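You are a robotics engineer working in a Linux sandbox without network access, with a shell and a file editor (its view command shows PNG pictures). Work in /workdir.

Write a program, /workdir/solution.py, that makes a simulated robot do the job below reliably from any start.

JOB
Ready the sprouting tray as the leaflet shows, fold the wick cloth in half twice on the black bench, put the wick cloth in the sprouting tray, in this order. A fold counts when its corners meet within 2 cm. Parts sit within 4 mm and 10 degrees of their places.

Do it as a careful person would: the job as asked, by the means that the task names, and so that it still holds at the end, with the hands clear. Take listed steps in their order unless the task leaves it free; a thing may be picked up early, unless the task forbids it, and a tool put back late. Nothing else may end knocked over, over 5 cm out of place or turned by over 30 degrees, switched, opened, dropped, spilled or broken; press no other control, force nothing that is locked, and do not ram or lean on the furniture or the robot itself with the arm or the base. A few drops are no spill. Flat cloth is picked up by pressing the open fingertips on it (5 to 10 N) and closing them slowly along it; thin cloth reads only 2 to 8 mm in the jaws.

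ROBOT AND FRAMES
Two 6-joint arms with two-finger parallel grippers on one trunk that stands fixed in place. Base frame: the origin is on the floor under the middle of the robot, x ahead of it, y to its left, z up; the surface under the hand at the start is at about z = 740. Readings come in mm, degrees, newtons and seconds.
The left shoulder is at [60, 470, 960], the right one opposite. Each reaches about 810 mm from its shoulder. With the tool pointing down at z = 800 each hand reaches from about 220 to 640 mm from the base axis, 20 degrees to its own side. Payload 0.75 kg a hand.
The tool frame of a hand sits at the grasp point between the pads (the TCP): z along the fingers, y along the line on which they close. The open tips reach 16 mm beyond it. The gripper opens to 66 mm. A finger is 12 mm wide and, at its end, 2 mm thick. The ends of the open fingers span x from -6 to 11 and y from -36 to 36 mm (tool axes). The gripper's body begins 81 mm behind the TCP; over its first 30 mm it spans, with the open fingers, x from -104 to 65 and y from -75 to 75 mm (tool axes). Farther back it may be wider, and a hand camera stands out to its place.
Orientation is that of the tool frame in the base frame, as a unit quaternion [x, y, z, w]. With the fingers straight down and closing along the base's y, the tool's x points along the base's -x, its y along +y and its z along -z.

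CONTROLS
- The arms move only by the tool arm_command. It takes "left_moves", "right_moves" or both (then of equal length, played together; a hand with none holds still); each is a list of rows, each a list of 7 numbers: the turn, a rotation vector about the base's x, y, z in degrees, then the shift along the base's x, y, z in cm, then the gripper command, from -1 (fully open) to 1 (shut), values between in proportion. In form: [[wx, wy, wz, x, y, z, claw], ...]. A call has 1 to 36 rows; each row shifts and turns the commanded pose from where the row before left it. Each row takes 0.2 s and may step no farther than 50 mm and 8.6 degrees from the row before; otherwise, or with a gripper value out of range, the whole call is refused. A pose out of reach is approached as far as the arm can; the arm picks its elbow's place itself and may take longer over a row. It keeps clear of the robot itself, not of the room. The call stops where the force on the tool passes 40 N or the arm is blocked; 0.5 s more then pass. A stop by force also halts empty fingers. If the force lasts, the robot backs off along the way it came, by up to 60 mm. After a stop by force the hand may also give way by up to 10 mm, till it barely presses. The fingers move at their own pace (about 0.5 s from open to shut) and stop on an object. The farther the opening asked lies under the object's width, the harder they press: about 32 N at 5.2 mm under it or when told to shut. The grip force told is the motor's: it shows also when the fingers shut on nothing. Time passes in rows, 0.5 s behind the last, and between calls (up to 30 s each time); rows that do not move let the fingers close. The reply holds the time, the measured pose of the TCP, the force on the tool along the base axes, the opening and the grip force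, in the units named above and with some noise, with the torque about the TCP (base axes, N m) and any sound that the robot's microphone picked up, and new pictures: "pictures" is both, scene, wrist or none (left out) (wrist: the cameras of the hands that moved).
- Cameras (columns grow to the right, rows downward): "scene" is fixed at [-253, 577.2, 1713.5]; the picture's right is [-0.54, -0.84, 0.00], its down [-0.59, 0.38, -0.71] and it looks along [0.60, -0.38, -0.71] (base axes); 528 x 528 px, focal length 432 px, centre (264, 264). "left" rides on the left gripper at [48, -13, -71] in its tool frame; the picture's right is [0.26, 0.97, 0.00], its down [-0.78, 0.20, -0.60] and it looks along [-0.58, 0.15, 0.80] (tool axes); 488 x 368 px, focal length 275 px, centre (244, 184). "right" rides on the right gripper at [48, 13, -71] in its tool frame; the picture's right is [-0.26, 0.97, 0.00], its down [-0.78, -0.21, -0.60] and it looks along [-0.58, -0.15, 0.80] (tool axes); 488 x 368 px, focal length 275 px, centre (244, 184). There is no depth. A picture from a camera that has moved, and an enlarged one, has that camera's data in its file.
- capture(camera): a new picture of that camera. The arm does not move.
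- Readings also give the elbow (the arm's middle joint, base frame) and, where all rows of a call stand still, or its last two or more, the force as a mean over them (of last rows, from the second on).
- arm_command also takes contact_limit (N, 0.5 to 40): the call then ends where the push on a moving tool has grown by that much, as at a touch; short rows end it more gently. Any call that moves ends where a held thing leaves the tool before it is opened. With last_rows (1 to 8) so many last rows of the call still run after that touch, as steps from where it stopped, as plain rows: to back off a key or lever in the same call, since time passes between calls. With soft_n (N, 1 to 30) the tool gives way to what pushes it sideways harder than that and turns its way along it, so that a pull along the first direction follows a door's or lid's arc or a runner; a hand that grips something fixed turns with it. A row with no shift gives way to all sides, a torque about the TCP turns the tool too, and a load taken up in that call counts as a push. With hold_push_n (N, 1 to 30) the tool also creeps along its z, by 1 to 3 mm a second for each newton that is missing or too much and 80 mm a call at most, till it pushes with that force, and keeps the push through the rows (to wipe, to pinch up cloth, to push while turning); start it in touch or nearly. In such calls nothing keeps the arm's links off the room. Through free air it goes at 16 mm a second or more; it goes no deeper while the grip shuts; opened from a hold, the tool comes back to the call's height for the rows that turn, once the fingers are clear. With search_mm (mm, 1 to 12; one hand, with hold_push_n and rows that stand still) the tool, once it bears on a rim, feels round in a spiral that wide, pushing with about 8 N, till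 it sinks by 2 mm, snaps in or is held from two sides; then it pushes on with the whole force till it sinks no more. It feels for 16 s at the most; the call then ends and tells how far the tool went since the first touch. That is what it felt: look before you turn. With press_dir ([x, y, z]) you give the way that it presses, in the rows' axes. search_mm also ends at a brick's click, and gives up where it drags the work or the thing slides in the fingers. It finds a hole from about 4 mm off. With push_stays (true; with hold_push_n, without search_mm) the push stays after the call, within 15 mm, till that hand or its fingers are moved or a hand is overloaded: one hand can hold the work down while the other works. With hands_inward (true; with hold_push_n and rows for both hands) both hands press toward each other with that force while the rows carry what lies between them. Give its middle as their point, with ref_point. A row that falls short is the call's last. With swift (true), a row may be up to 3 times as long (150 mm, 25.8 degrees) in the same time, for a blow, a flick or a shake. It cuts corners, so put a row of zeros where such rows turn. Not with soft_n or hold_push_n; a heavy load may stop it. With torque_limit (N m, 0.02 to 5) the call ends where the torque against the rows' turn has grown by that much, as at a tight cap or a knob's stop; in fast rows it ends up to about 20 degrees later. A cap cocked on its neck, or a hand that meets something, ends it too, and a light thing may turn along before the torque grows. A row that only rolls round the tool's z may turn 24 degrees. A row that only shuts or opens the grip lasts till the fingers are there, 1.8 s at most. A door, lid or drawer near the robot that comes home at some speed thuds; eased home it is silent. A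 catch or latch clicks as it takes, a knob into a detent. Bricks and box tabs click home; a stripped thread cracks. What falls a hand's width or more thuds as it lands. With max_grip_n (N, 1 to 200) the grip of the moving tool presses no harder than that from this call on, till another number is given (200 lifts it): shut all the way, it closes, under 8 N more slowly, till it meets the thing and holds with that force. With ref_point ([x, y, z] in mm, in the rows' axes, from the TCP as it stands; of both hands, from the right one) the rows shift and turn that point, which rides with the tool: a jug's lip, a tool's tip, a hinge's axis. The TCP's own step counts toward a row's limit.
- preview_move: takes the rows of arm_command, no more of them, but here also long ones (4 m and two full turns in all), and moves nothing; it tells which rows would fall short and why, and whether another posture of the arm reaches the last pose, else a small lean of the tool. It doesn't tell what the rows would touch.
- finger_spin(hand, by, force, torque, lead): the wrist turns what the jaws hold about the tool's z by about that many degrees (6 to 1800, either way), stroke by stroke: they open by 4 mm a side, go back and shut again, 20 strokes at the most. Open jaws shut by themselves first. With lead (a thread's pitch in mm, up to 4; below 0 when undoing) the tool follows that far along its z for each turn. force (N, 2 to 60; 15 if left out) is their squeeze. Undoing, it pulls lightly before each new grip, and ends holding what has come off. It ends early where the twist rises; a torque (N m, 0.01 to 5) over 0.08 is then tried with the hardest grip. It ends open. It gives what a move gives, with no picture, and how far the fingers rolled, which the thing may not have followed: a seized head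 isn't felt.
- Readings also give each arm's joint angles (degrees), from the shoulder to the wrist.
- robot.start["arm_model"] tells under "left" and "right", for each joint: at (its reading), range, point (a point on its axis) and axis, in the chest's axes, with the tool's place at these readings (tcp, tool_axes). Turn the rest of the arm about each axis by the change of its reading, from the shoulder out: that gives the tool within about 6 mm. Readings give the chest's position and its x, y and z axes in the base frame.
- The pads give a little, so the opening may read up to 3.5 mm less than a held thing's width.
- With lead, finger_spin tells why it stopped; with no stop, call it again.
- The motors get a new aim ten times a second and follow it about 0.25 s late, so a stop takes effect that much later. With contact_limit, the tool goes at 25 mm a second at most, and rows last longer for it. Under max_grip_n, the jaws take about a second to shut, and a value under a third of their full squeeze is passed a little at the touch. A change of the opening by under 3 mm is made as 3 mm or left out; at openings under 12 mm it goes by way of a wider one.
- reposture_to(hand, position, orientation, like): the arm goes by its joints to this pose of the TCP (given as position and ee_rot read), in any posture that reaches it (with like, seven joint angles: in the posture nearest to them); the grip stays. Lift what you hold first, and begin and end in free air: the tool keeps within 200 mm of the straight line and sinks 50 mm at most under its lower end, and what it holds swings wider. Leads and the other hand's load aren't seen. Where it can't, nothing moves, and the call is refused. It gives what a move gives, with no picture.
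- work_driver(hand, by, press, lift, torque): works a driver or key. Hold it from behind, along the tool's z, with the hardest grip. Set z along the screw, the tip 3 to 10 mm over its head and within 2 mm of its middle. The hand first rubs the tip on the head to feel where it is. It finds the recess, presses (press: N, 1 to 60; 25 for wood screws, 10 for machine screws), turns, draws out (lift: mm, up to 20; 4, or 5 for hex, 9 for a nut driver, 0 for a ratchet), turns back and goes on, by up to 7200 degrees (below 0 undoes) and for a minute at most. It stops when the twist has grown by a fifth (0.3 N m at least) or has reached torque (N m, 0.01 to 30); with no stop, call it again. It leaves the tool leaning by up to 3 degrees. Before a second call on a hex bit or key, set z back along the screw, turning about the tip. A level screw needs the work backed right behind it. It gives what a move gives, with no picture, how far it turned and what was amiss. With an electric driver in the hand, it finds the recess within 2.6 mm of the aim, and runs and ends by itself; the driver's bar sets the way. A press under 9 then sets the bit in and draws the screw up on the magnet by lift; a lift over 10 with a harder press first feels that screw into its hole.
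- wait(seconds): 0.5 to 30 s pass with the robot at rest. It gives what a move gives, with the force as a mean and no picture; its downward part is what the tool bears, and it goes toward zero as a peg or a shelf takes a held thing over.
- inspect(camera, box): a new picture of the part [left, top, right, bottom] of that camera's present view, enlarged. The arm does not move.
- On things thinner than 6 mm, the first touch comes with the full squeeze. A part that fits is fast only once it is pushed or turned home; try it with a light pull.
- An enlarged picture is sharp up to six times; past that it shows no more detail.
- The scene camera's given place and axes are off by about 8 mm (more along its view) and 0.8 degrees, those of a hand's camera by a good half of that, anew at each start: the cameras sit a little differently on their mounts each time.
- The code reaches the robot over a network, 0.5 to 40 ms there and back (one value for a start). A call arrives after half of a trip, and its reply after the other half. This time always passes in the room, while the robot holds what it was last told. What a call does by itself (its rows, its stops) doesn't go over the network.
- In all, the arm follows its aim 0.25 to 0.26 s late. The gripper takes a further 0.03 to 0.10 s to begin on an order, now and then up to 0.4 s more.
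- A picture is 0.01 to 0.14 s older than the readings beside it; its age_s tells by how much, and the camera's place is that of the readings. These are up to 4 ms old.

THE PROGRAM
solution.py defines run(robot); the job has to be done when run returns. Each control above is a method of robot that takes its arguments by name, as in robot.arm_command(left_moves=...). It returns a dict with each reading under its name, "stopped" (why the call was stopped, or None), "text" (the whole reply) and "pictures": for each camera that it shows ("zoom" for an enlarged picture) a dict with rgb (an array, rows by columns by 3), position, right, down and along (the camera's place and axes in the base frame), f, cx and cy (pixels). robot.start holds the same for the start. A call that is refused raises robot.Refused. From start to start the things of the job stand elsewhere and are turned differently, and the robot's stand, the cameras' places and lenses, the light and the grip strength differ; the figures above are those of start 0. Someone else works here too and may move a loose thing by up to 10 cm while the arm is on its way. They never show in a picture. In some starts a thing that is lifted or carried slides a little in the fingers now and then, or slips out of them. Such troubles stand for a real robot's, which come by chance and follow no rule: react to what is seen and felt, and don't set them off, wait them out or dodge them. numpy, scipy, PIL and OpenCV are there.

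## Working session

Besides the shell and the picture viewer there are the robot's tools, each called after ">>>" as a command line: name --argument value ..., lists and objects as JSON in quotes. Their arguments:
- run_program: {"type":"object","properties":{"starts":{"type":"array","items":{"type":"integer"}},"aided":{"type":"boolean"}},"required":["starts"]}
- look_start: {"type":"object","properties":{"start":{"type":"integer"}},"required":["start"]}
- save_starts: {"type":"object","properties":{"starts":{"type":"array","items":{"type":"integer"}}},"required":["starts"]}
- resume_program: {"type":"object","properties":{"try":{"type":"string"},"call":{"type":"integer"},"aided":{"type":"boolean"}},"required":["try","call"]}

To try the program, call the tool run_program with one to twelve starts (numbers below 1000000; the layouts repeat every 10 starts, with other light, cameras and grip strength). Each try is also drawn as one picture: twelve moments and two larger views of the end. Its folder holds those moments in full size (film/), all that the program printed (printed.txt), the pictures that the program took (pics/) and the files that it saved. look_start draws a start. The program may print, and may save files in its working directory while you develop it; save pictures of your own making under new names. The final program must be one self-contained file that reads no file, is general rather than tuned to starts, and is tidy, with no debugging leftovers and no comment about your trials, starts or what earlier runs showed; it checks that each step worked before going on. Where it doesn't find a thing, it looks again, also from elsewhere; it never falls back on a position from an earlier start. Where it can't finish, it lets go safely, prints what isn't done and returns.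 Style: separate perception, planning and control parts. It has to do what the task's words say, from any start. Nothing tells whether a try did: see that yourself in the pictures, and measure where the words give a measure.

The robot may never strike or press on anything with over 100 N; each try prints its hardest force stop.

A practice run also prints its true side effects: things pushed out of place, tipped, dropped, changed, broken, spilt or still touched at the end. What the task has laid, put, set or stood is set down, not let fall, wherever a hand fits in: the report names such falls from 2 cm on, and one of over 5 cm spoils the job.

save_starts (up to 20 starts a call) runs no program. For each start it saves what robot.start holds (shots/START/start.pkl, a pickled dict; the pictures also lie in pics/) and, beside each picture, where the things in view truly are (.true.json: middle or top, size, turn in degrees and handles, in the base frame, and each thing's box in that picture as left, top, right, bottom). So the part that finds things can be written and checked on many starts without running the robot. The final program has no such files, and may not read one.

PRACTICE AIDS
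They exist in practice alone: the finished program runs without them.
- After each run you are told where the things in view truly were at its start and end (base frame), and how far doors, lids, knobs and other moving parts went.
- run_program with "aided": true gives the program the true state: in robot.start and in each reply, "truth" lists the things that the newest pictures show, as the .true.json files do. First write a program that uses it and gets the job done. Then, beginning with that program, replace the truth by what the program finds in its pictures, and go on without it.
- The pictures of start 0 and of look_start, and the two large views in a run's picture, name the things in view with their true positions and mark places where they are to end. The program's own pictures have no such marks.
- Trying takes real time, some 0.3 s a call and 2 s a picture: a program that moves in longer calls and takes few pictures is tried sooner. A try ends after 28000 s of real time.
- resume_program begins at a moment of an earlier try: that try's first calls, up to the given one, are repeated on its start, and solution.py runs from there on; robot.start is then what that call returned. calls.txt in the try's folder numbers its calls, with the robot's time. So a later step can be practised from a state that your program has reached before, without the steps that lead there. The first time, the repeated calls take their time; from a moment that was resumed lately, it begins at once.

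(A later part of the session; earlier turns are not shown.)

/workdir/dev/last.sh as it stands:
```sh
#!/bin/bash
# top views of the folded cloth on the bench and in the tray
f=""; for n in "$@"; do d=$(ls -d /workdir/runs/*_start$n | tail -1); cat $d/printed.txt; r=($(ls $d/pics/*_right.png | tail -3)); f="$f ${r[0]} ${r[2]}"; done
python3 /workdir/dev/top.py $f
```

View /workdir/view/a.png

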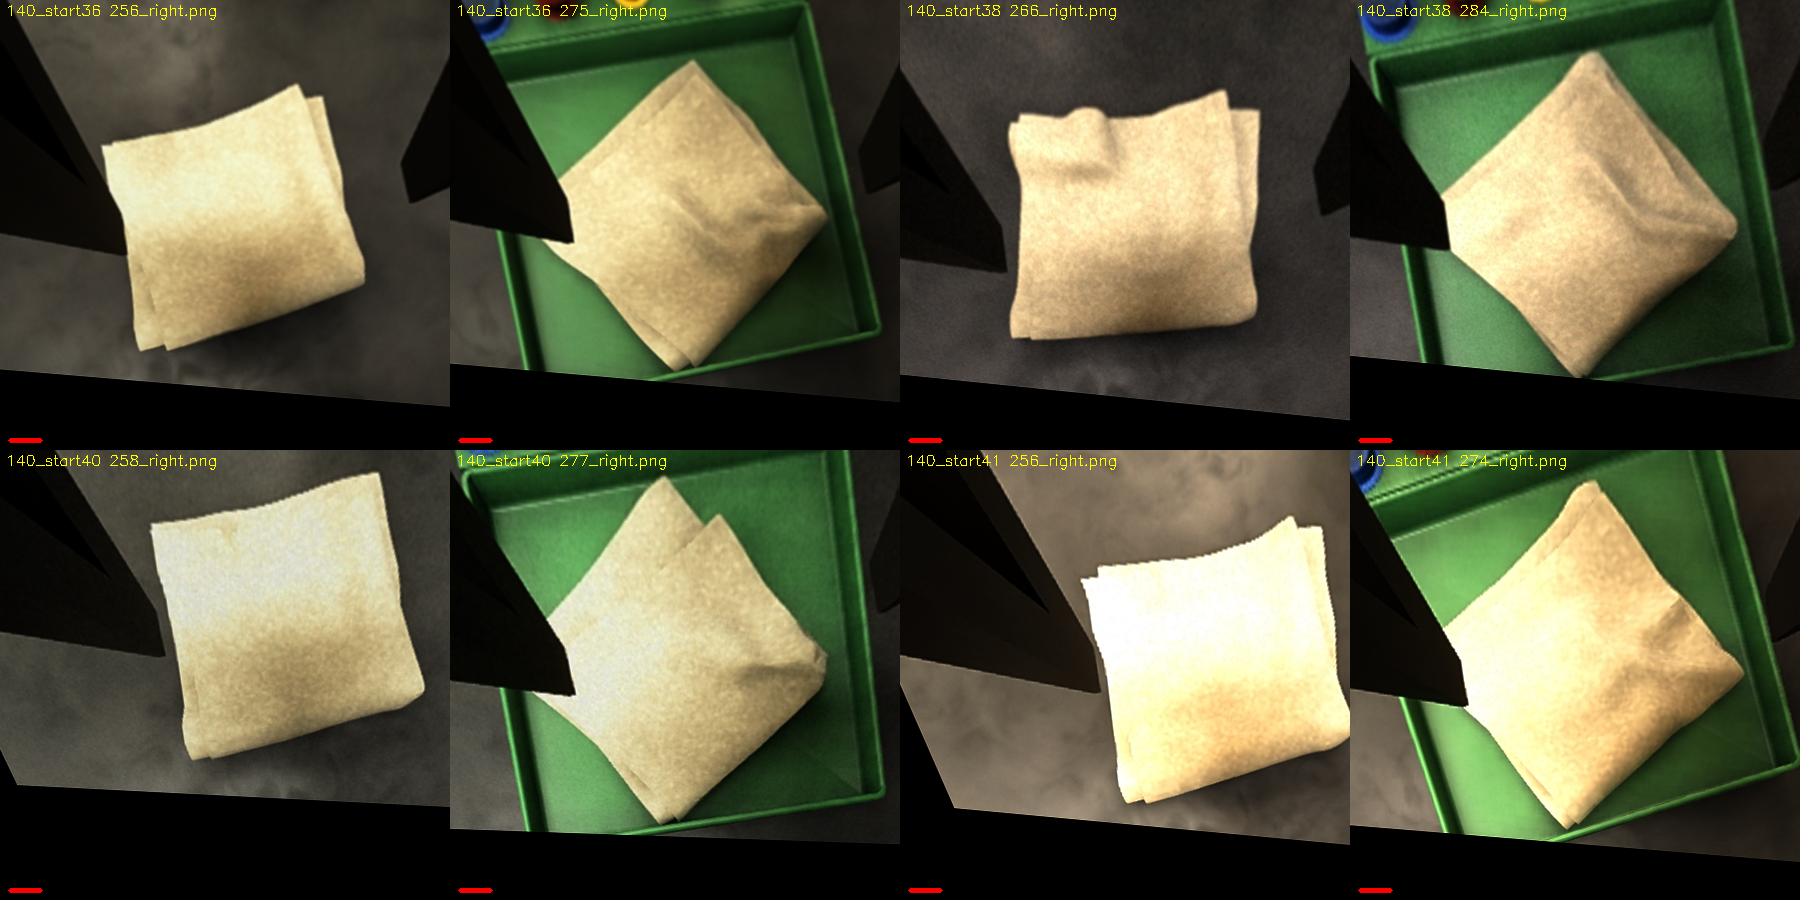

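>>> run_program --starts '[42,49,103,214,325,436,547,658]'

```text
start 42: the program ran to its end; ended at 416 s after 256 calls; force stops 0; side effects: none; picture: runs/141_start42/film.png
truly, at the start (base frame, mm): sprouting tray middle [506.0, -405.0, 753.0], turned -101.0 degrees; drip feeder middle [607.0, 220.0, 789.0], turned -91.0 degrees; dial thermometer middle [415.0, 224.0, 769.0], turned -91.0 degrees; name stake middle [511.0, 222.0, 774.0], turned -91.0 degrees; moisture meter middle [463.0, 223.0, 769.0], turned -91.0 degrees; drip feeder middle [559.0, 221.0, 789.0], turned -91.0 degrees; wick cloth middle [486.0, -56.0, 740.0], its own corners [[325.0, 97.0, 741.0], [333.0, -206.0, 741.0], [637.0, -203.0, 741.0], [629.0, 99.0, 741.0]], 100% lying open; black bench top [615.0, -95.0, 740.0], turned -90.0 degrees; sprouting tray top [485.0, -401.0, 744.0], turned -101.0 degrees; socket block middle [511.0, 222.0, 753.0], turned -91.0 degrees
truly, at the end (base frame, mm): sprouting tray middle [506.0, -406.0, 753.0], turned -101.0 degrees; drip feeder middle [632.0, -337.0, 789.0], turned -100.0 degrees; dial thermometer middle [623.0, -383.0, 769.0], turned -101.0 degrees; name stake middle [614.0, -427.0, 774.0], turned -100.0 degrees; moisture meter middle [605.0, -473.0, 769.0], turned -105.0 degrees; drip feeder middle [597.0, -518.0, 789.0], turned -84.0 degrees; wick cloth middle [478.0, -402.0, 748.0], its own corners [[517.0, -308.0, 745.0], [528.0, -313.0, 745.0], [528.0, -317.0, 746.0], [528.0, -315.0, 747.0]], 28% lying open; black bench top [615.0, -95.0, 740.0], turned -90.0 degrees; sprouting tray top [485.0, -402.0, 744.0], turned -101.0 degrees; socket block middle [510.0, 225.0, 753.0], turned -91.0 degrees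; leaflet middle [778.0, -296.0, 873.0], turned -90.0 degrees

start 49: the program ran to its end; ended at 434 s after 265 calls; force stops 0; side effects: none; picture: runs/141_start49/film.png
truly, at the start (base frame, mm): sprouting tray middle [493.0, -405.0, 753.0], turned -69.0 degrees; dial thermometer middle [522.0, 253.0, 769.0], turned -105.0 degrees; name stake middle [615.0, 228.0, 774.0], turned -105.0 degrees; moisture meter middle [569.0, 240.0, 769.0], turned -105.0 degrees; drip feeder middle [661.0, 216.0, 789.0], turned -105.0 degrees; wick cloth middle [486.0, -56.0, 740.0], its own corners [[325.0, 97.0, 741.0], [333.0, -205.0, 741.0], [637.0, -203.0, 741.0], [629.0, 100.0, 741.0]], 100% lying open; sprouting tray top [473.0, -413.0, 744.0], turned -69.0 degrees
truly, at the end (base frame, mm): sprouting tray middle [494.0, -401.0, 753.0], turned -69.0 degrees; drip feeder middle [564.0, -276.0, 789.0], turned -60.0 degrees; dial thermometer middle [580.0, -319.0, 769.0], turned -65.0 degrees; name stake middle [596.0, -362.0, 774.0], turned -69.0 degrees; moisture meter middle [612.0, -405.0, 769.0], turned -69.0 degrees; drip feeder middle [629.0, -448.0, 789.0], turned -81.0 degrees; wick cloth middle [463.0, -408.0, 748.0], its own corners [[448.0, -312.0, 748.0], [453.0, -309.0, 745.0], [463.0, -302.0, 745.0], [461.0, -309.0, 746.0]], 28% lying open; black bench top [615.0, -95.0, 740.0], turned -90.0 degrees; sprouting tray top [474.0, -409.0, 744.0], turned -69.0 degrees; socket block middle [614.0, 228.0, 753.0], turned -105.0 degrees; leaflet middle [775.0, -319.0, 873.0], turned -91.0 degrees

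start 103: the program ran to its end; ended at 454 s after 289 calls; force stops 1, the hardest at 40 N; side effects: none; picture: runs/141_start103/film.png
truly, at the start (base frame, mm): sprouting tray middle [488.0, -393.0, 753.0], turned -87.0 degrees; drip feeder middle [664.0, 219.0, 789.0], turned -105.0 degrees; dial thermometer middle [479.0, 269.0, 769.0], turned -105.0 degrees; name stake middle [571.0, 244.0, 774.0], turned -105.0 degrees; moisture meter middle [525.0, 256.0, 769.0], turned -105.0 degrees; drip feeder middle [618.0, 231.0, 789.0], turned -105.0 degrees; wick cloth middle [486.0, -56.0, 740.0], its own corners [[325.0, 97.0, 741.0], [333.0, -205.0, 741.0], [637.0, -203.0, 741.0], [629.0, 100.0, 741.0]], 100% lying open; black bench top [615.0, -95.0, 740.0], turned -90.0 degrees; sprouting tray top [467.0, -394.0, 744.0], turned -87.0 degrees
truly, at the end (base frame, mm): sprouting tray middle [485.0, -393.0, 753.0], turned -87.0 degrees; drip feeder middle [590.0, -295.0, 789.0], turned -86.0 degrees; dial thermometer middle [592.0, -341.0, 769.0], turned -86.0 degrees; name stake middle [595.0, -387.0, 774.0], turned -87.0 degrees; moisture meter middle [597.0, -433.0, 769.0], turned -87.0 degrees; drip feeder middle [600.0, -479.0, 789.0], turned -87.0 degrees; wick cloth middle [457.0, -403.0, 749.0], its own corners [[479.0, -304.0, 746.0], [481.0, -303.0, 745.0], [482.0, -308.0, 746.0], [476.0, -326.0, 747.0]], 26% lying open; black bench top [615.0, -95.0, 740.0], turned -90.0 degrees; sprouting tray top [463.0, -394.0, 744.0], turned -87.0 degrees; socket block middle [570.0, 244.0, 753.0], turned -105.0 degrees

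start 214: the program ran to its end; ended at 423 s after 264 calls; force stops 0; side effects: none; picture: runs/141_start214/film.png
truly, at the start (base frame, mm): sprouting tray middle [512.0, -419.0, 753.0], turned -91.0 degrees; drip feeder middle [620.0, 221.0, 789.0], turned -95.0 degrees; dial thermometer middle [429.0, 238.0, 769.0], turned -95.0 degrees; name stake middle [524.0, 230.0, 774.0], turned -95.0 degrees; moisture meter middle [477.0, 234.0, 769.0], turned -95.0 degrees; drip feeder middle [572.0, 225.0, 789.0], turned -95.0 degrees; wick cloth middle [486.0, -56.0, 740.0], its own corners [[325.0, 97.0, 741.0], [333.0, -206.0, 741.0], [637.0, -203.0, 741.0], [629.0, 99.0, 741.0]], 100% lying open; black bench top [615.0, -95.0, 740.0], turned -90.0 degrees; sprouting tray top [491.0, -419.0, 744.0], turned -91.0 degrees
truly, at the end (base frame, mm): sprouting tray middle [511.0, -417.0, 753.0], turned -91.0 degrees; drip feeder middle [623.0, -328.0, 789.0], turned -92.0 degrees; dial thermometer middle [622.0, -374.0, 769.0], turned -90.0 degrees; name stake middle [621.0, -420.0, 774.0], turned -92.0 degrees; moisture meter middle [620.0, -466.0, 769.0], turned -92.0 degrees; drip feeder middle [619.0, -512.0, 789.0], turned -92.0 degrees; wick cloth middle [483.0, -427.0, 748.0], its own corners [[508.0, -330.0, 746.0], [513.0, -333.0, 745.0], [516.0, -335.0, 745.0], [510.0, -331.0, 746.0]], 27% lying open; black bench top [615.0, -95.0, 740.0], turned -90.0 degrees; sprouting tray top [490.0, -417.0, 744.0], turned -91.0 degrees; socket block middle [523.0, 229.0, 753.0], turned -95.0 degrees

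start 325: the program ran to its end; ended at 397 s after 247 calls; force stops 0; side effects: none; picture: runs/141_start325/film.png
truly, at the start (base frame, mm): sprouting tray middle [539.0, -443.0, 753.0], turned -70.0 degrees; drip feeder middle [694.0, 289.0, 789.0], turned -73.0 degrees; dial thermometer middle [510.0, 231.0, 769.0], turned -73.0 degrees; name stake middle [602.0, 260.0, 774.0], turned -73.0 degrees; moisture meter middle [556.0, 245.0, 769.0], turned -73.0 degrees; drip feeder middle [648.0, 274.0, 789.0], turned -73.0 degrees; wick cloth middle [486.0, -56.0, 740.0], its own corners [[325.0, 97.0, 741.0], [333.0, -206.0, 741.0], [637.0, -203.0, 741.0], [629.0, 99.0, 741.0]], 100% lying open; black bench top [615.0, -95.0, 740.0], turned -90.0 degrees; sprouting tray top [519.0, -451.0, 744.0], turned -70.0 degrees; socket block middle [602.0, 260.0, 753.0], turned -73.0 degrees
truly, at the end (base frame, mm): sprouting tray middle [538.0, -442.0, 753.0], turned -71.0 degrees; drip feeder middle [611.0, -319.0, 789.0], turned -72.0 degrees; dial thermometer middle [626.0, -362.0, 769.0], turned -67.0 degrees; name stake middle [642.0, -405.0, 774.0], turned -70.0 degrees; moisture meter middle [657.0, -448.0, 769.0], turned -75.0 degrees; drip feeder middle [673.0, -491.0, 789.0], turned -56.0 degrees; wick cloth middle [512.0, -457.0, 748.0], its own corners [[487.0, -357.0, 745.0], [500.0, -359.0, 745.0], [504.0, -360.0, 746.0], [507.0, -354.0, 746.0]], 27% lying open; black bench top [615.0, -95.0, 740.0], turned -90.0 degrees; sprouting tray top [518.0, -449.0, 744.0], turned -71.0 degrees; socket block middle [602.0, 264.0, 753.0], turned -72.0 degrees

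start 436: the program ran to its end; ended at 261 s after 181 calls; force stops 0; side effects: none; picture: runs/141_start436/film.png
truly, at the start (base frame, mm): sprouting tray middle [531.0, -383.0, 753.0], turned -79.0 degrees; drip feeder middle [660.0, 251.0, 789.0], turned -82.0 degrees; dial thermometer middle [470.0, 225.0, 769.0], turned -82.0 degrees; name stake middle [565.0, 238.0, 774.0], turned -82.0 degrees; moisture meter middle [518.0, 232.0, 769.0], turned -82.0 degrees; drip feeder middle [613.0, 244.0, 789.0], turned -82.0 degrees; wick cloth middle [486.0, -6.0, 740.0], its own corners [[325.0, 147.0, 741.0], [333.0, -156.0, 741.0], [637.0, -153.0, 741.0], [629.0, 149.0, 741.0]], 100% lying open; black bench top [615.0, -45.0, 740.0], turned -90.0 degrees; sprouting tray top [510.0, -387.0, 744.0], turned -79.0 degrees
truly, at the end (base frame, mm): sprouting tray middle [536.0, -382.0, 753.0], turned -79.0 degrees; drip feeder middle [626.0, -270.0, 789.0], turned -78.0 degrees; dial thermometer middle [635.0, -315.0, 769.0], turned -76.0 degrees; name stake middle [643.0, -361.0, 774.0], turned -79.0 degrees; moisture meter middle [652.0, -406.0, 769.0], turned -79.0 degrees; drip feeder middle [661.0, -451.0, 789.0], turned -80.0 degrees; wick cloth middle [579.0, 255.0, 745.0], its own corners [[414.0, 215.0, 741.0], [496.0, 170.0, 746.0], [680.0, 131.0, 741.0], [636.0, 393.0, 741.0]], 53% lying open; black bench top [615.0, -45.0, 740.0], turned -90.0 degrees; sprouting tray top [515.0, -386.0, 744.0], turned -79.0 degrees; socket block middle [524.0, 320.0, 754.0], turned -89.0 degrees; leaflet middle [829.0, -192.0, 873.0], turned -96.0 degrees
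Stopped: the wick cloth was not found lying flat.
Not done: fold the wick cloth once; fold the wick cloth again; put the wick cloth in the tray; put the socket block back.

start 547: the program ran to its end; ended at 409 s after 246 calls; force stops 0; side effects: none; picture: runs/141_start547/film.png
truly, at the start (base frame, mm): sprouting tray middle [566.0, -389.0, 753.0], turned -84.0 degrees; drip feeder middle [697.0, 267.0, 789.0], turned -87.0 degrees; dial thermometer middle [506.0, 256.0, 769.0], turned -87.0 degrees; name stake middle [602.0, 262.0, 774.0], turned -87.0 degrees; moisture meter middle [554.0, 259.0, 769.0], turned -87.0 degrees; drip feeder middle [649.0, 265.0, 789.0], turned -87.0 degrees; wick cloth middle [486.0, -56.0, 740.0], its own corners [[325.0, 97.0, 741.0], [333.0, -205.0, 741.0], [637.0, -203.0, 741.0], [629.0, 100.0, 741.0]], 100% lying open; black bench top [615.0, -95.0, 740.0], turned -90.0 degrees; sprouting tray top [544.0, -391.0, 744.0], turned -84.0 degrees
truly, at the end (base frame, mm): sprouting tray middle [566.0, -388.0, 753.0], turned -85.0 degrees; drip feeder middle [668.0, -287.0, 789.0], turned -86.0 degrees; dial thermometer middle [672.0, -333.0, 769.0], turned -82.0 degrees; name stake middle [676.0, -379.0, 774.0], turned -83.0 degrees; moisture meter middle [680.0, -424.0, 769.0], turned -85.0 degrees; drip feeder middle [685.0, -470.0, 789.0], turned -85.0 degrees; wick cloth middle [541.0, -399.0, 748.0], its own corners [[540.0, -299.0, 746.0], [553.0, -294.0, 745.0], [556.0, -294.0, 745.0], [547.0, -307.0, 747.0]], 28% lying open; black bench top [615.0, -95.0, 740.0], turned -90.0 degrees; sprouting tray top [545.0, -390.0, 744.0], turned -85.0 degrees; socket block middle [602.0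, 262.0, 753.0], turned -86.0 degrees

start 658: the program ran to its end; ended at 409 s after 243 calls; force stops 0; side effects: none; picture: runs/141_start658/film.png
truly, at the start (base frame, mm): sprouting tray middle [460.0, -405.0, 753.0], turned -78.0 degrees; drip feeder middle [722.0, 267.0, 789.0], turned -78.0 degrees; dial thermometer middle [534.0, 227.0, 769.0], turned -78.0 degrees; name stake middle [628.0, 247.0, 774.0], turned -78.0 degrees; moisture meter middle [581.0, 237.0, 769.0], turned -78.0 degrees; drip feeder middle [675.0, 257.0, 789.0], turned -78.0 degrees; wick cloth middle [486.0, -56.0, 740.0], its own corners [[325.0, 97.0, 741.0], [333.0, -205.0, 741.0], [637.0, -203.0, 741.0], [629.0, 100.0, 741.0]], 100% lying open; black bench top [615.0, -95.0, 740.0], turned -90.0 degrees; sprouting tray top [439.0, -410.0, 744.0], turned -78.0 degrees
truly, at the end (base frame, mm): sprouting tray middle [462.0, -406.0, 753.0], turned -77.0 degrees; drip feeder middle [548.0, -292.0, 789.0], turned -75.0 degrees; dial thermometer middle [558.0, -336.0, 769.0], turned -76.0 degrees; name stake middle [569.0, -381.0, 774.0], turned -77.0 degrees; moisture meter middle [579.0, -426.0, 769.0], turned -78.0 degrees; drip feeder middle [590.0, -471.0, 789.0], turned -78.0 degrees; wick cloth middle [440.0, -426.0, 749.0], its own corners [[457.0, -332.0, 747.0], [453.0, -317.0, 745.0], [454.0, -320.0, 746.0], [471.0, -345.0, 747.0]], 27% lying open; black bench top [615.0, -95.0, 740.0], turned -90.0 degrees; sprouting tray top [441.0, -411.0, 744.0], turned -77.0 degrees; socket block middle [627.0, 244.0, 753.0], turned -78.0 degrees
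```

```bash
cd /workdir; dev/last.sh 42 49 103 214 325 436 547 658
```

```text
Stopped: the wick cloth was not found lying flat.
Not done: fold the wick cloth once; fold the wick cloth again; put the wick cloth in the tray; put the socket block back.
```

View /workdir/view/a.png

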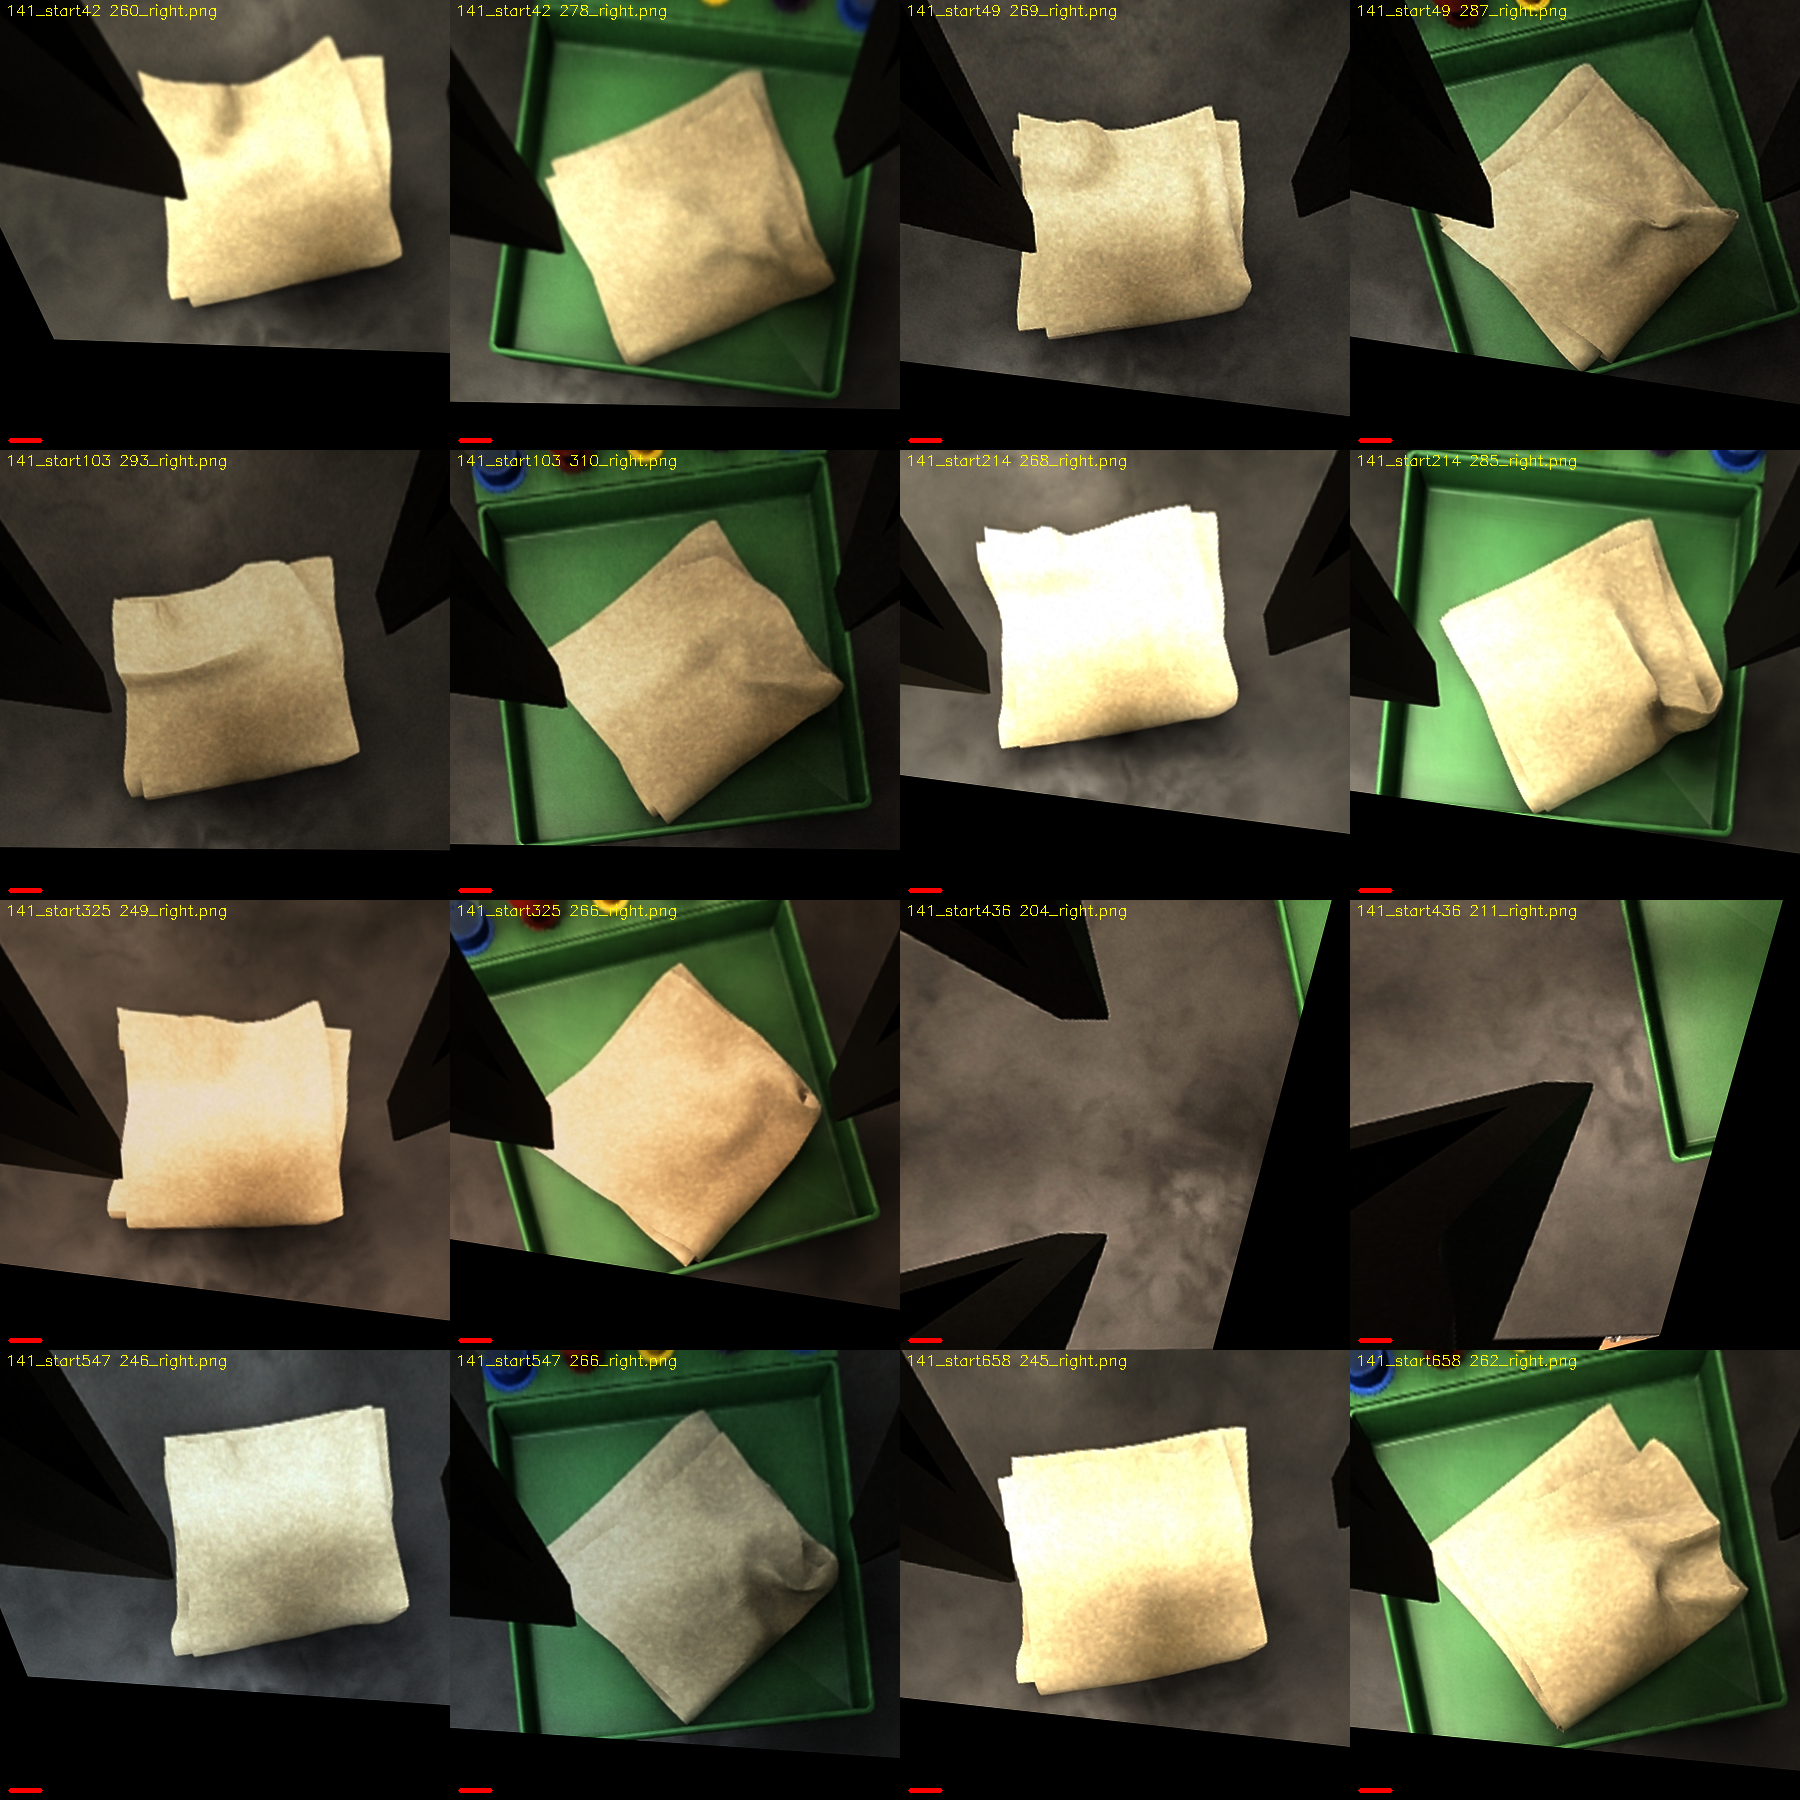

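```bash
cd /workdir; ls runs | tail -20; ls runs/141_start436 runs/141_start436/pics | head -100; cat runs/141_start436/printed.txt; cat src/70_parts.py
```

```text
133_start32
134_start32
135_start32
136_start32
137_start33
138_start34
139_start35
139_start37
140_start36
140_start38
140_start40
140_start41
141_start103
141_start214
141_start325
141_start42
141_start436
141_start49
141_start547
141_start658
runs/141_start436:
calls.txt
film
film.png
pics
printed.txt
solution.py

runs/141_start436/pics:
000_left.json
000_left.png
000_right.json
000_right.png
000_scene.json
000_scene.png
002_left.json
002_left.png
005_right.json
005_right.png
007_left.json
007_left.png
008_right.json
008_right.png
011_left.json
011_left.png
012_right.json
012_right.png
015_left.json
015_left.png
016_right.json
016_right.png
019_left.json
019_left.png
020_right.json
020_right.png
022_left.json
022_left.png
023_right.json
023_right.png
027_left.json
027_left.png
029_left.json
029_left.png
044_left.json
044_left.png
048_right.json
048_right.png
050_right.json
050_right.png
053_zoom.json
053_zoom.png
059_zoom.json
059_zoom.png
062_right.json
062_right.png
064_zoom.json
064_zoom.png
076_zoom.json
076_zoom.png
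079_right.json
079_right.png
081_zoom.json
081_zoom.png
087_zoom.json
087_zoom.png
090_right.json
090_right.png
092_zoom.json
092_zoom.png
104_zoom.json
104_zoom.png
106_right.json
106_right.png
108_zoom.json
108_zoom.png
113_zoom.json
113_zoom.png
116_right.json
116_right.png
118_zoom.json
118_zoom.png
129_zoom.json
129_zoom.png
132_right.json
132_right.png
134_zoom.json
134_zoom.png
138_zoom.json
138_zoom.png
141_right.json
141_right.png
143_zoom.json
143_zoom.png
153_zoom.json
153_zoom.png
155_right.json
155_right.png
157_zoom.json
157_zoom.png
162_zoom.json
Stopped: the wick cloth was not found lying flat.
Not done: fold the wick cloth once; fold the wick cloth again; put the wick cloth in the tray; put the socket block back.
# ============================================================================
# The job: readying the tray
# ============================================================================

RACK_WEIGHT, RACK_WIDTH, RACK_GRIP_Z = 5.5, 48.0, 10.0
CLOSE_UP = (130, 0, 358, 230)       # the window of a hand's picture that shows a held part and what is under it
IN_PLACE = 12.0                     # a thing seen farther than this from where it was believed is looked at again


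class Dropped(Trouble):
    """What the hand held has slipped out of it."""


def rest(hand):
    hand.move(*over(hand, rest_pose(hand)))


def search(hand, holder, calibrated=True, others=tuple):
    """Look for the tray or the rack from one place after another, and note where it is.

    others() gives the solids that may hide it.
    """
    spots = [(560, 240), (560, 400), (560, 80), (420, 240), (420, 400), (420, 80), (660, 300), (560, 540)]
    if hand.side == "right":
        spots = [(590, 400), (560, 250), (560, 540), (420, 400), (420, 250), (500, 80), (420, 540), (680, 400)]
    spots = [np.array([x, hand.sign * y, BENCH_Z]) for x, y in spots]
    if holder.pose is not None:
        spots.insert(0, holder.pose[:3, 3])
    for spot in spots:
        hand.move(*over(hand, view_pose(hand, spot, bearing(hand, spot) * 0.6, 0.0, (-130, 0, 270))))
        sighting = sight_holder(hand.look(), holder, calibrated, others(), anywhere=True)
        if sighting:
            holder.pose = sighting.pose
            return sighting
    raise Trouble(f"the {holder.name} was not found")


def calibrate(body, pairs):
    """Each hand looks at its holder from several sides, which shows the errors of its readings."""
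    views = [(0, 4, (-35, 0, 150)), (42, 22, (-10, 0, 135)), (0, 30, (-15, 0, 135)), (-42, 22, (-10, 0, 135)),
             (-20, 0, (-20, 0, 130))]
    for _ in range(3):
        sightings = {hand: [search(hand, holder, False)] for hand, holder in pairs.items()}
        for turn, tilt, offset in views:
            points = {hand: carry(holder.pose, UP * SOCKET_TOP) for hand, holder in pairs.items()}
            body.move({hand: [view_pose(hand, point, bearing(hand, point) + turn, tilt, offset)]
                       for hand, point in points.items()})
            for hand, holder in pairs.items():
                sighting = sight_holder(hand.look(), holder, False)
                if sighting:
                    sightings[hand].append(sighting)
                    holder.pose = sighting.pose
        for hand, holder in list(pairs.items()):
            holder.pose, misfit = hand.model.calibrate(sightings[hand])
            note("calibrated", hand.side, len(sightings[hand]), hand.model.errors, misfit, holder.pose[:3, 3])
            if misfit is not None:
                del pairs[hand]
        if not pairs:
            return
    raise Trouble("the hands' views of the tray and the rack do not agree")


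def align_arms(body, place, mismatches):
    """Swivel both arms' models till they agree on a place, which the left hand twice saw off by a mismatch.

    Mismatches that differ mean that the thing was moved in between. Returns the change to what each hand has seen.
    """
    if np.linalg.norm(mismatches[0] - mismatches[1]) < 10.0:
        mismatch = np.mean(mismatches, 0)
    else:
        mismatch = min(mismatches, key=np.linalg.norm)
    hands = list(body.hands.values())
    levers = np.array([hand.sign * np.cross(UP, place - hand.model.shoulder)[:2] for hand in hands]).T
    angles = np.degrees(np.linalg.solve(levers, -mismatch[:2])) * (np.linalg.norm(mismatch) < 50.0)
    note("aligned", *mismatches, angles)
    return [hand.model.swivel(angle) for hand, angle in zip(hands, angles)]


def locate(holder, picture, others=()):
    """Note the holder's pose by a picture. Returns how far it is from where it was believed; inf if not seen."""
    sighting = sight_holder(picture, holder, others=others)
    if sighting is None:
        note("  locate", holder.name, "failed")
        return np.inf
    step = difference(sighting.pose, holder.pose)
    note("  locate", holder.name, step, sighting.matched, sighting.share)
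    holder.pose = sighting.pose
    return max(np.linalg.norm(step[:3]), 2.0 * abs(step[5]))


def close_in(hand, holder, lookout):
    """Go to the pose lookout() and look, till the holder is where it was believed."""
    for _ in range(4):
        hand.move(*over(hand, lookout(), TRAVEL_Z - 60))
        moved = locate(holder, hand.look())
        if moved < IN_PLACE:
            return
        if moved == np.inf:
            search(hand, holder)
    raise Trouble(f"the {holder.name} could not be kept in view")


def grip_rack(hand, rack, place):
    """Grip the rack by its middle, in a way that reaches the place too. Returns whether the hand has it."""
    def grip():
        spots = [(carry(pose, [4, 0, RACK_GRIP_Z]), yaw_of(pose)) for pose in (rack.pose, place)]
        tilt = easy_tilt(hand, spots, 8.0, 19.0 if rack.marks() else 28.0)
        return rack.pose @ aimed([4.0, 0.0, RACK_GRIP_Z], 0.0, tilt)

    hand.aperture = FULL_OPENING
    close_in(hand, rack, lambda: backed(grip(), 110.0))
    hand.move(shifted(grip(), UP * 60), shifted(grip(), UP * 26))
    if locate(rack, hand.look()) > IN_PLACE:
        return False
    hand.settle(shifted(grip(), UP * 24), level=3.0, height=5.0)
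    hand.move(grip(), speed=SLOW)
    hand.settle(grip(), level=2.5, height=3.0)
    hand.set_opening(SHUT, 3)
    note("rack gripped", hand.opening, difference(hand.pose, grip()))
    return abs(hand.opening - RACK_WIDTH) < 4.0


def carry_rack(hand, rack, place):
    """Carry the gripped rack just clear of the bench and set it down, or as far as it stays in the fingers."""
    held = inverse(hand.pose) @ rack.pose
    down = place @ inverse(held)
    stages = [(shifted(hand.pose, UP * 20), SLOW, RACK_WEIGHT), (shifted(down, UP * 18), STEADY, RACK_WEIGHT),
              (shifted(down, UP * 4), SLOW, RACK_WEIGHT), (down, SLOW, 0.0)]
    for pose, speed, load in stages:
        hand.load = load
        stopped = hand.move(pose, speed=speed)
        note("rack", difference(hand.pose, pose), hand.force, hand.opening)
        if stopped or hand.opening < RACK_WIDTH - 6.0:
            hand.load = 0.0
            hand.shift(UP * (down[2, 3] - hand.pose[2, 3]) * (hand.opening > RACK_WIDTH - 6.0), SLOW)
            break
    pose = hand.pose @ held
    rack.pose = level_frame([*pose[:2, 3], BENCH_Z], yaw_of(pose))


def move_rack(hand, rack, place):
    """Bring the rack to a new pose. Returns where it was taken from."""
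    origin = None
    for _ in range(5):
        if grip_rack(hand, rack, place):
            origin = rack.pose if origin is None else origin
            carry_rack(hand, rack, place)
        if hand.aperture == SHUT:
            hand.set_opening(FULL_OPENING, 3)
        hand.move(within_reach(hand, shifted(hand.pose, UP * 60)), within_reach(hand, backed(hand.pose, 130.0)))
        if locate(rack, hand.look()) == np.inf:
            search(hand, rack)
        miss = difference(rack.pose, place)
        if origin is not None and np.linalg.norm(miss[:3]) < 20.0 and abs(miss[5]) < 8.0:
            return origin
    raise Trouble("the socket block could not be moved")


class HeldPart:
    """A part in the fingers, which have centred it, with its pose in the tool frame."""

    def __init__(self, hand, kind, pose):
        self.hand, self.kind = hand, kind
        in_hand = inverse(hand.pose) @ pose
        self.in_hand = shifted(in_hand, carry(in_hand, UP * kind.grip_height) * [0, -1, 0])

    @property
    def pose(self):
        return self.hand.pose @ self.in_hand

    def solids(self):
        return [solid.placed(self.pose) for solid in self.kind.solids]

    def tool_for(self, pose):
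        return pose @ inverse(self.in_hand)

    def check(self):
        if self.hand.opening < self.kind.width - 8.0:
            raise Dropped(f"the {self.kind.name} slipped out of the fingers")

    def move(self, *poses, speed=FAST):
        self.hand.move(*(within_reach(self.hand, self.tool_for(pose)) for pose in poses), speed=speed)
        self.check()

    def measure(self, picture):
        """Note how it lies in the fingers now."""
        sighting = sight_held(picture, self.kind, self.pose)
        note("  held", sighting and (difference(sighting.pose, self.pose), sighting.matched, round(sighting.share, 2)))
        if sighting:
            self.in_hand = inverse(picture.tool) @ sighting.pose


def part_grip(hand, kind, seats, turn):
    """The tool's pose in the part's frame, with which the hand reaches it in each of the seats."""
    spots = [(carry(seat, UP * (kind.grip_height + 15)), yaw_of(seat) + turn) for seat in seats]
    return aimed(UP * kind.grip_height, turn, easy_tilt(hand, spots, 24.0 if turn else 16.0, 32.0, PAD), PAD)


def release_part(hand, kind):
    hand.set_opening(kind.width + 9.0, 2)
    hand.move(backed(hand.pose, kind.height - kind.grip_height + 22.0), backed(hand.pose, 80), speed=STEADY)


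def take_part(hand, holder, socket, destination, turn):
    """Draw a part out of a socket, in a grip that will reach the destination."""
    kind = socket.kind

    def goal():
        seat = holder.pose @ socket.seat
        return seat @ part_grip(hand, kind, (seat, destination), turn)

    def lookout():
        return shifted(backed(goal(), 90.0), holder.pose[:3, 0] * -0.4 * max(socket.at[0], 0.0))

    for _ in range(4):
        hand.aperture = kind.width + 18.0
        close_in(hand, holder, lookout)
        hand.move(backed(goal(), kind.height - kind.grip_height + 20.0))
        moved = locate(holder, hand.look(CLOSE_UP))
        if (locate(holder, hand.look()) if moved == np.inf else moved) > IN_PLACE:
            hand.move(backed(hand.pose, 50.0))
            continue
        hand.move(goal(), speed=SLOW)
        hand.settle(goal(), PAD)
        note(kind.name, "at", difference(hand.pose, goal()))
        if np.linalg.norm(carry(hand.pose, PAD) - carry(goal(), PAD)) < 6.0:
            hand.set_opening(SHUT, 3)
            note(kind.name, "gripped", hand.opening, difference(hand.pose, goal()))
            if -4.5 < hand.opening - kind.width < 1.5:
                part = HeldPart(hand, kind, holder.pose @ socket.seat)
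                socket.filled = False
                part.move(shifted(part.pose, UP * 32), speed=SLOW)
                part.measure(hand.look(CLOSE_UP))
                return part
        release_part(hand, kind)
    raise Trouble(f"the {kind.name} could not be gripped")


def bring_over(part, holder, socket):
    """Carry a held part to well over a socket, till that is seen where it was believed."""
    for _ in range(4):
        lookout = shifted(holder.pose @ socket.seat, UP * 90 - heading(yaw_of(holder.pose)) * 8)
        part.move(shifted(part.pose, UP * max(lookout[2, 3] - part.pose[2, 3], 0.0)), lookout)
        picture = part.hand.look()
        part.measure(picture)
        moved = locate(holder, picture, part.solids())
        if moved < IN_PLACE:
            return
        if moved == np.inf:
            search(part.hand, holder, others=part.solids)
            part.check()
    raise Trouble(f"the {holder.name} could not be kept in view")


def insert_part(part, holder, socket):
    """Bring a held part over a socket and push it home. Returns whether it went in."""
    hand = part.hand

    def above(height):
        return shifted(holder.pose @ socket.seat, UP * height)

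    def height():
        return part.pose[2, 3] - above(0)[2, 3]

    bring_over(part, holder, socket)
    for attempt in range(6):
        part.move(above(28), speed=STEADY)
        picture = hand.look(CLOSE_UP)
        part.measure(picture)
        moved = locate(holder, picture, part.solids())
        if moved > IN_PLACE and (moved < np.inf or attempt % 2 == 0):
            bring_over(part, holder, socket)
            continue
        hand.settle(part.tool_for(above(24)), part.in_hand[:3, 3], 0.8, 2.5)
        note("hover", difference(part.pose, above(24)))
        for aim, reached in ((11, 15.5), (5, 15.5), (-2, 2.5), (-10, 2.5)):
            if height() > reached and (aim > 0 or height() < 15.5):
                hand.shift(above(aim)[:3, 3] - part.pose[:3, 3], SLOW, pressing=True)
                note("  down", difference(part.pose, above(0)), hand.force)
                part.check()
        if height() < 3.5:
            hand.shift(np.zeros(3))
            return True
        hand.shift(UP * (28 - height()), SLOW)
    return False


def seat_error(hand, holder, socket):
    """How far a part is from sitting right in a socket, as a share of what may pass; inf if it is not seen there."""
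    picture = hand.look(CLOSE_UP)
    socket.filled = True
    locate(holder, picture)
    socket.filled = False
    seat = holder.pose @ socket.seat
    sighting = sight_seated(picture, socket.kind, seat, holder.placed_solids())
    note("seated", sighting and (difference(sighting.pose, seat), sighting.matched, round(sighting.share, 2)))
    socket.filled = sighting is not None
    return np.abs(difference(sighting.pose, seat) / [3.0, 3.0, 3.2, 7.0, 7.0, 7.0]).max() if sighting else np.inf


def find_standing_part(hand, places):
    """Look into sockets from several sides. Returns the holder and socket in which a part is, and its seat error."""
    for turn in (0.0, 35.0):
        for holder, socket in places:
            def lookout():
                point = carry(holder.pose @ socket.seat, UP * socket.kind.mark_height)
                return view_pose(hand, point, yaw_of(holder.pose) + turn, 20.0, (0, 0, 110))

            hand.aperture = FULL_OPENING
            close_in(hand, holder, lookout)
            error = seat_error(hand, holder, socket)
            if error < np.inf:
                return holder, socket, error
    raise Trouble(f"the {places[0][1].kind.name} is neither in the tray nor in the socket block")


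def fit_part(hand, rack, slot, tray, socket, turn):
    """Move a part from its slot in the rack to its socket in the tray, and see that it sits there."""
    holder, place = rack, slot
    for _ in range(4):
        error = np.inf
        try:
            part = take_part(hand, holder, place, tray.pose @ socket.seat, turn)
            inserted = insert_part(part, tray, socket)
            if not inserted and not insert_part(part, rack, slot):
                break
            release_part(hand, slot.kind)
            holder, place = (tray, socket) if inserted else (rack, slot)
            error = seat_error(hand, holder, place)
        except Dropped:
            note("dropped", hand.pose[:3, 3])
            release_part(hand, slot.kind)
        if error == np.inf:
            holder, place, error = find_standing_part(hand, [(tray, socket), (rack, slot)])
        if place is socket and error < 1.0:
            return
    raise Trouble(f"the {slot.kind.name} could not be seated in the tray")
```

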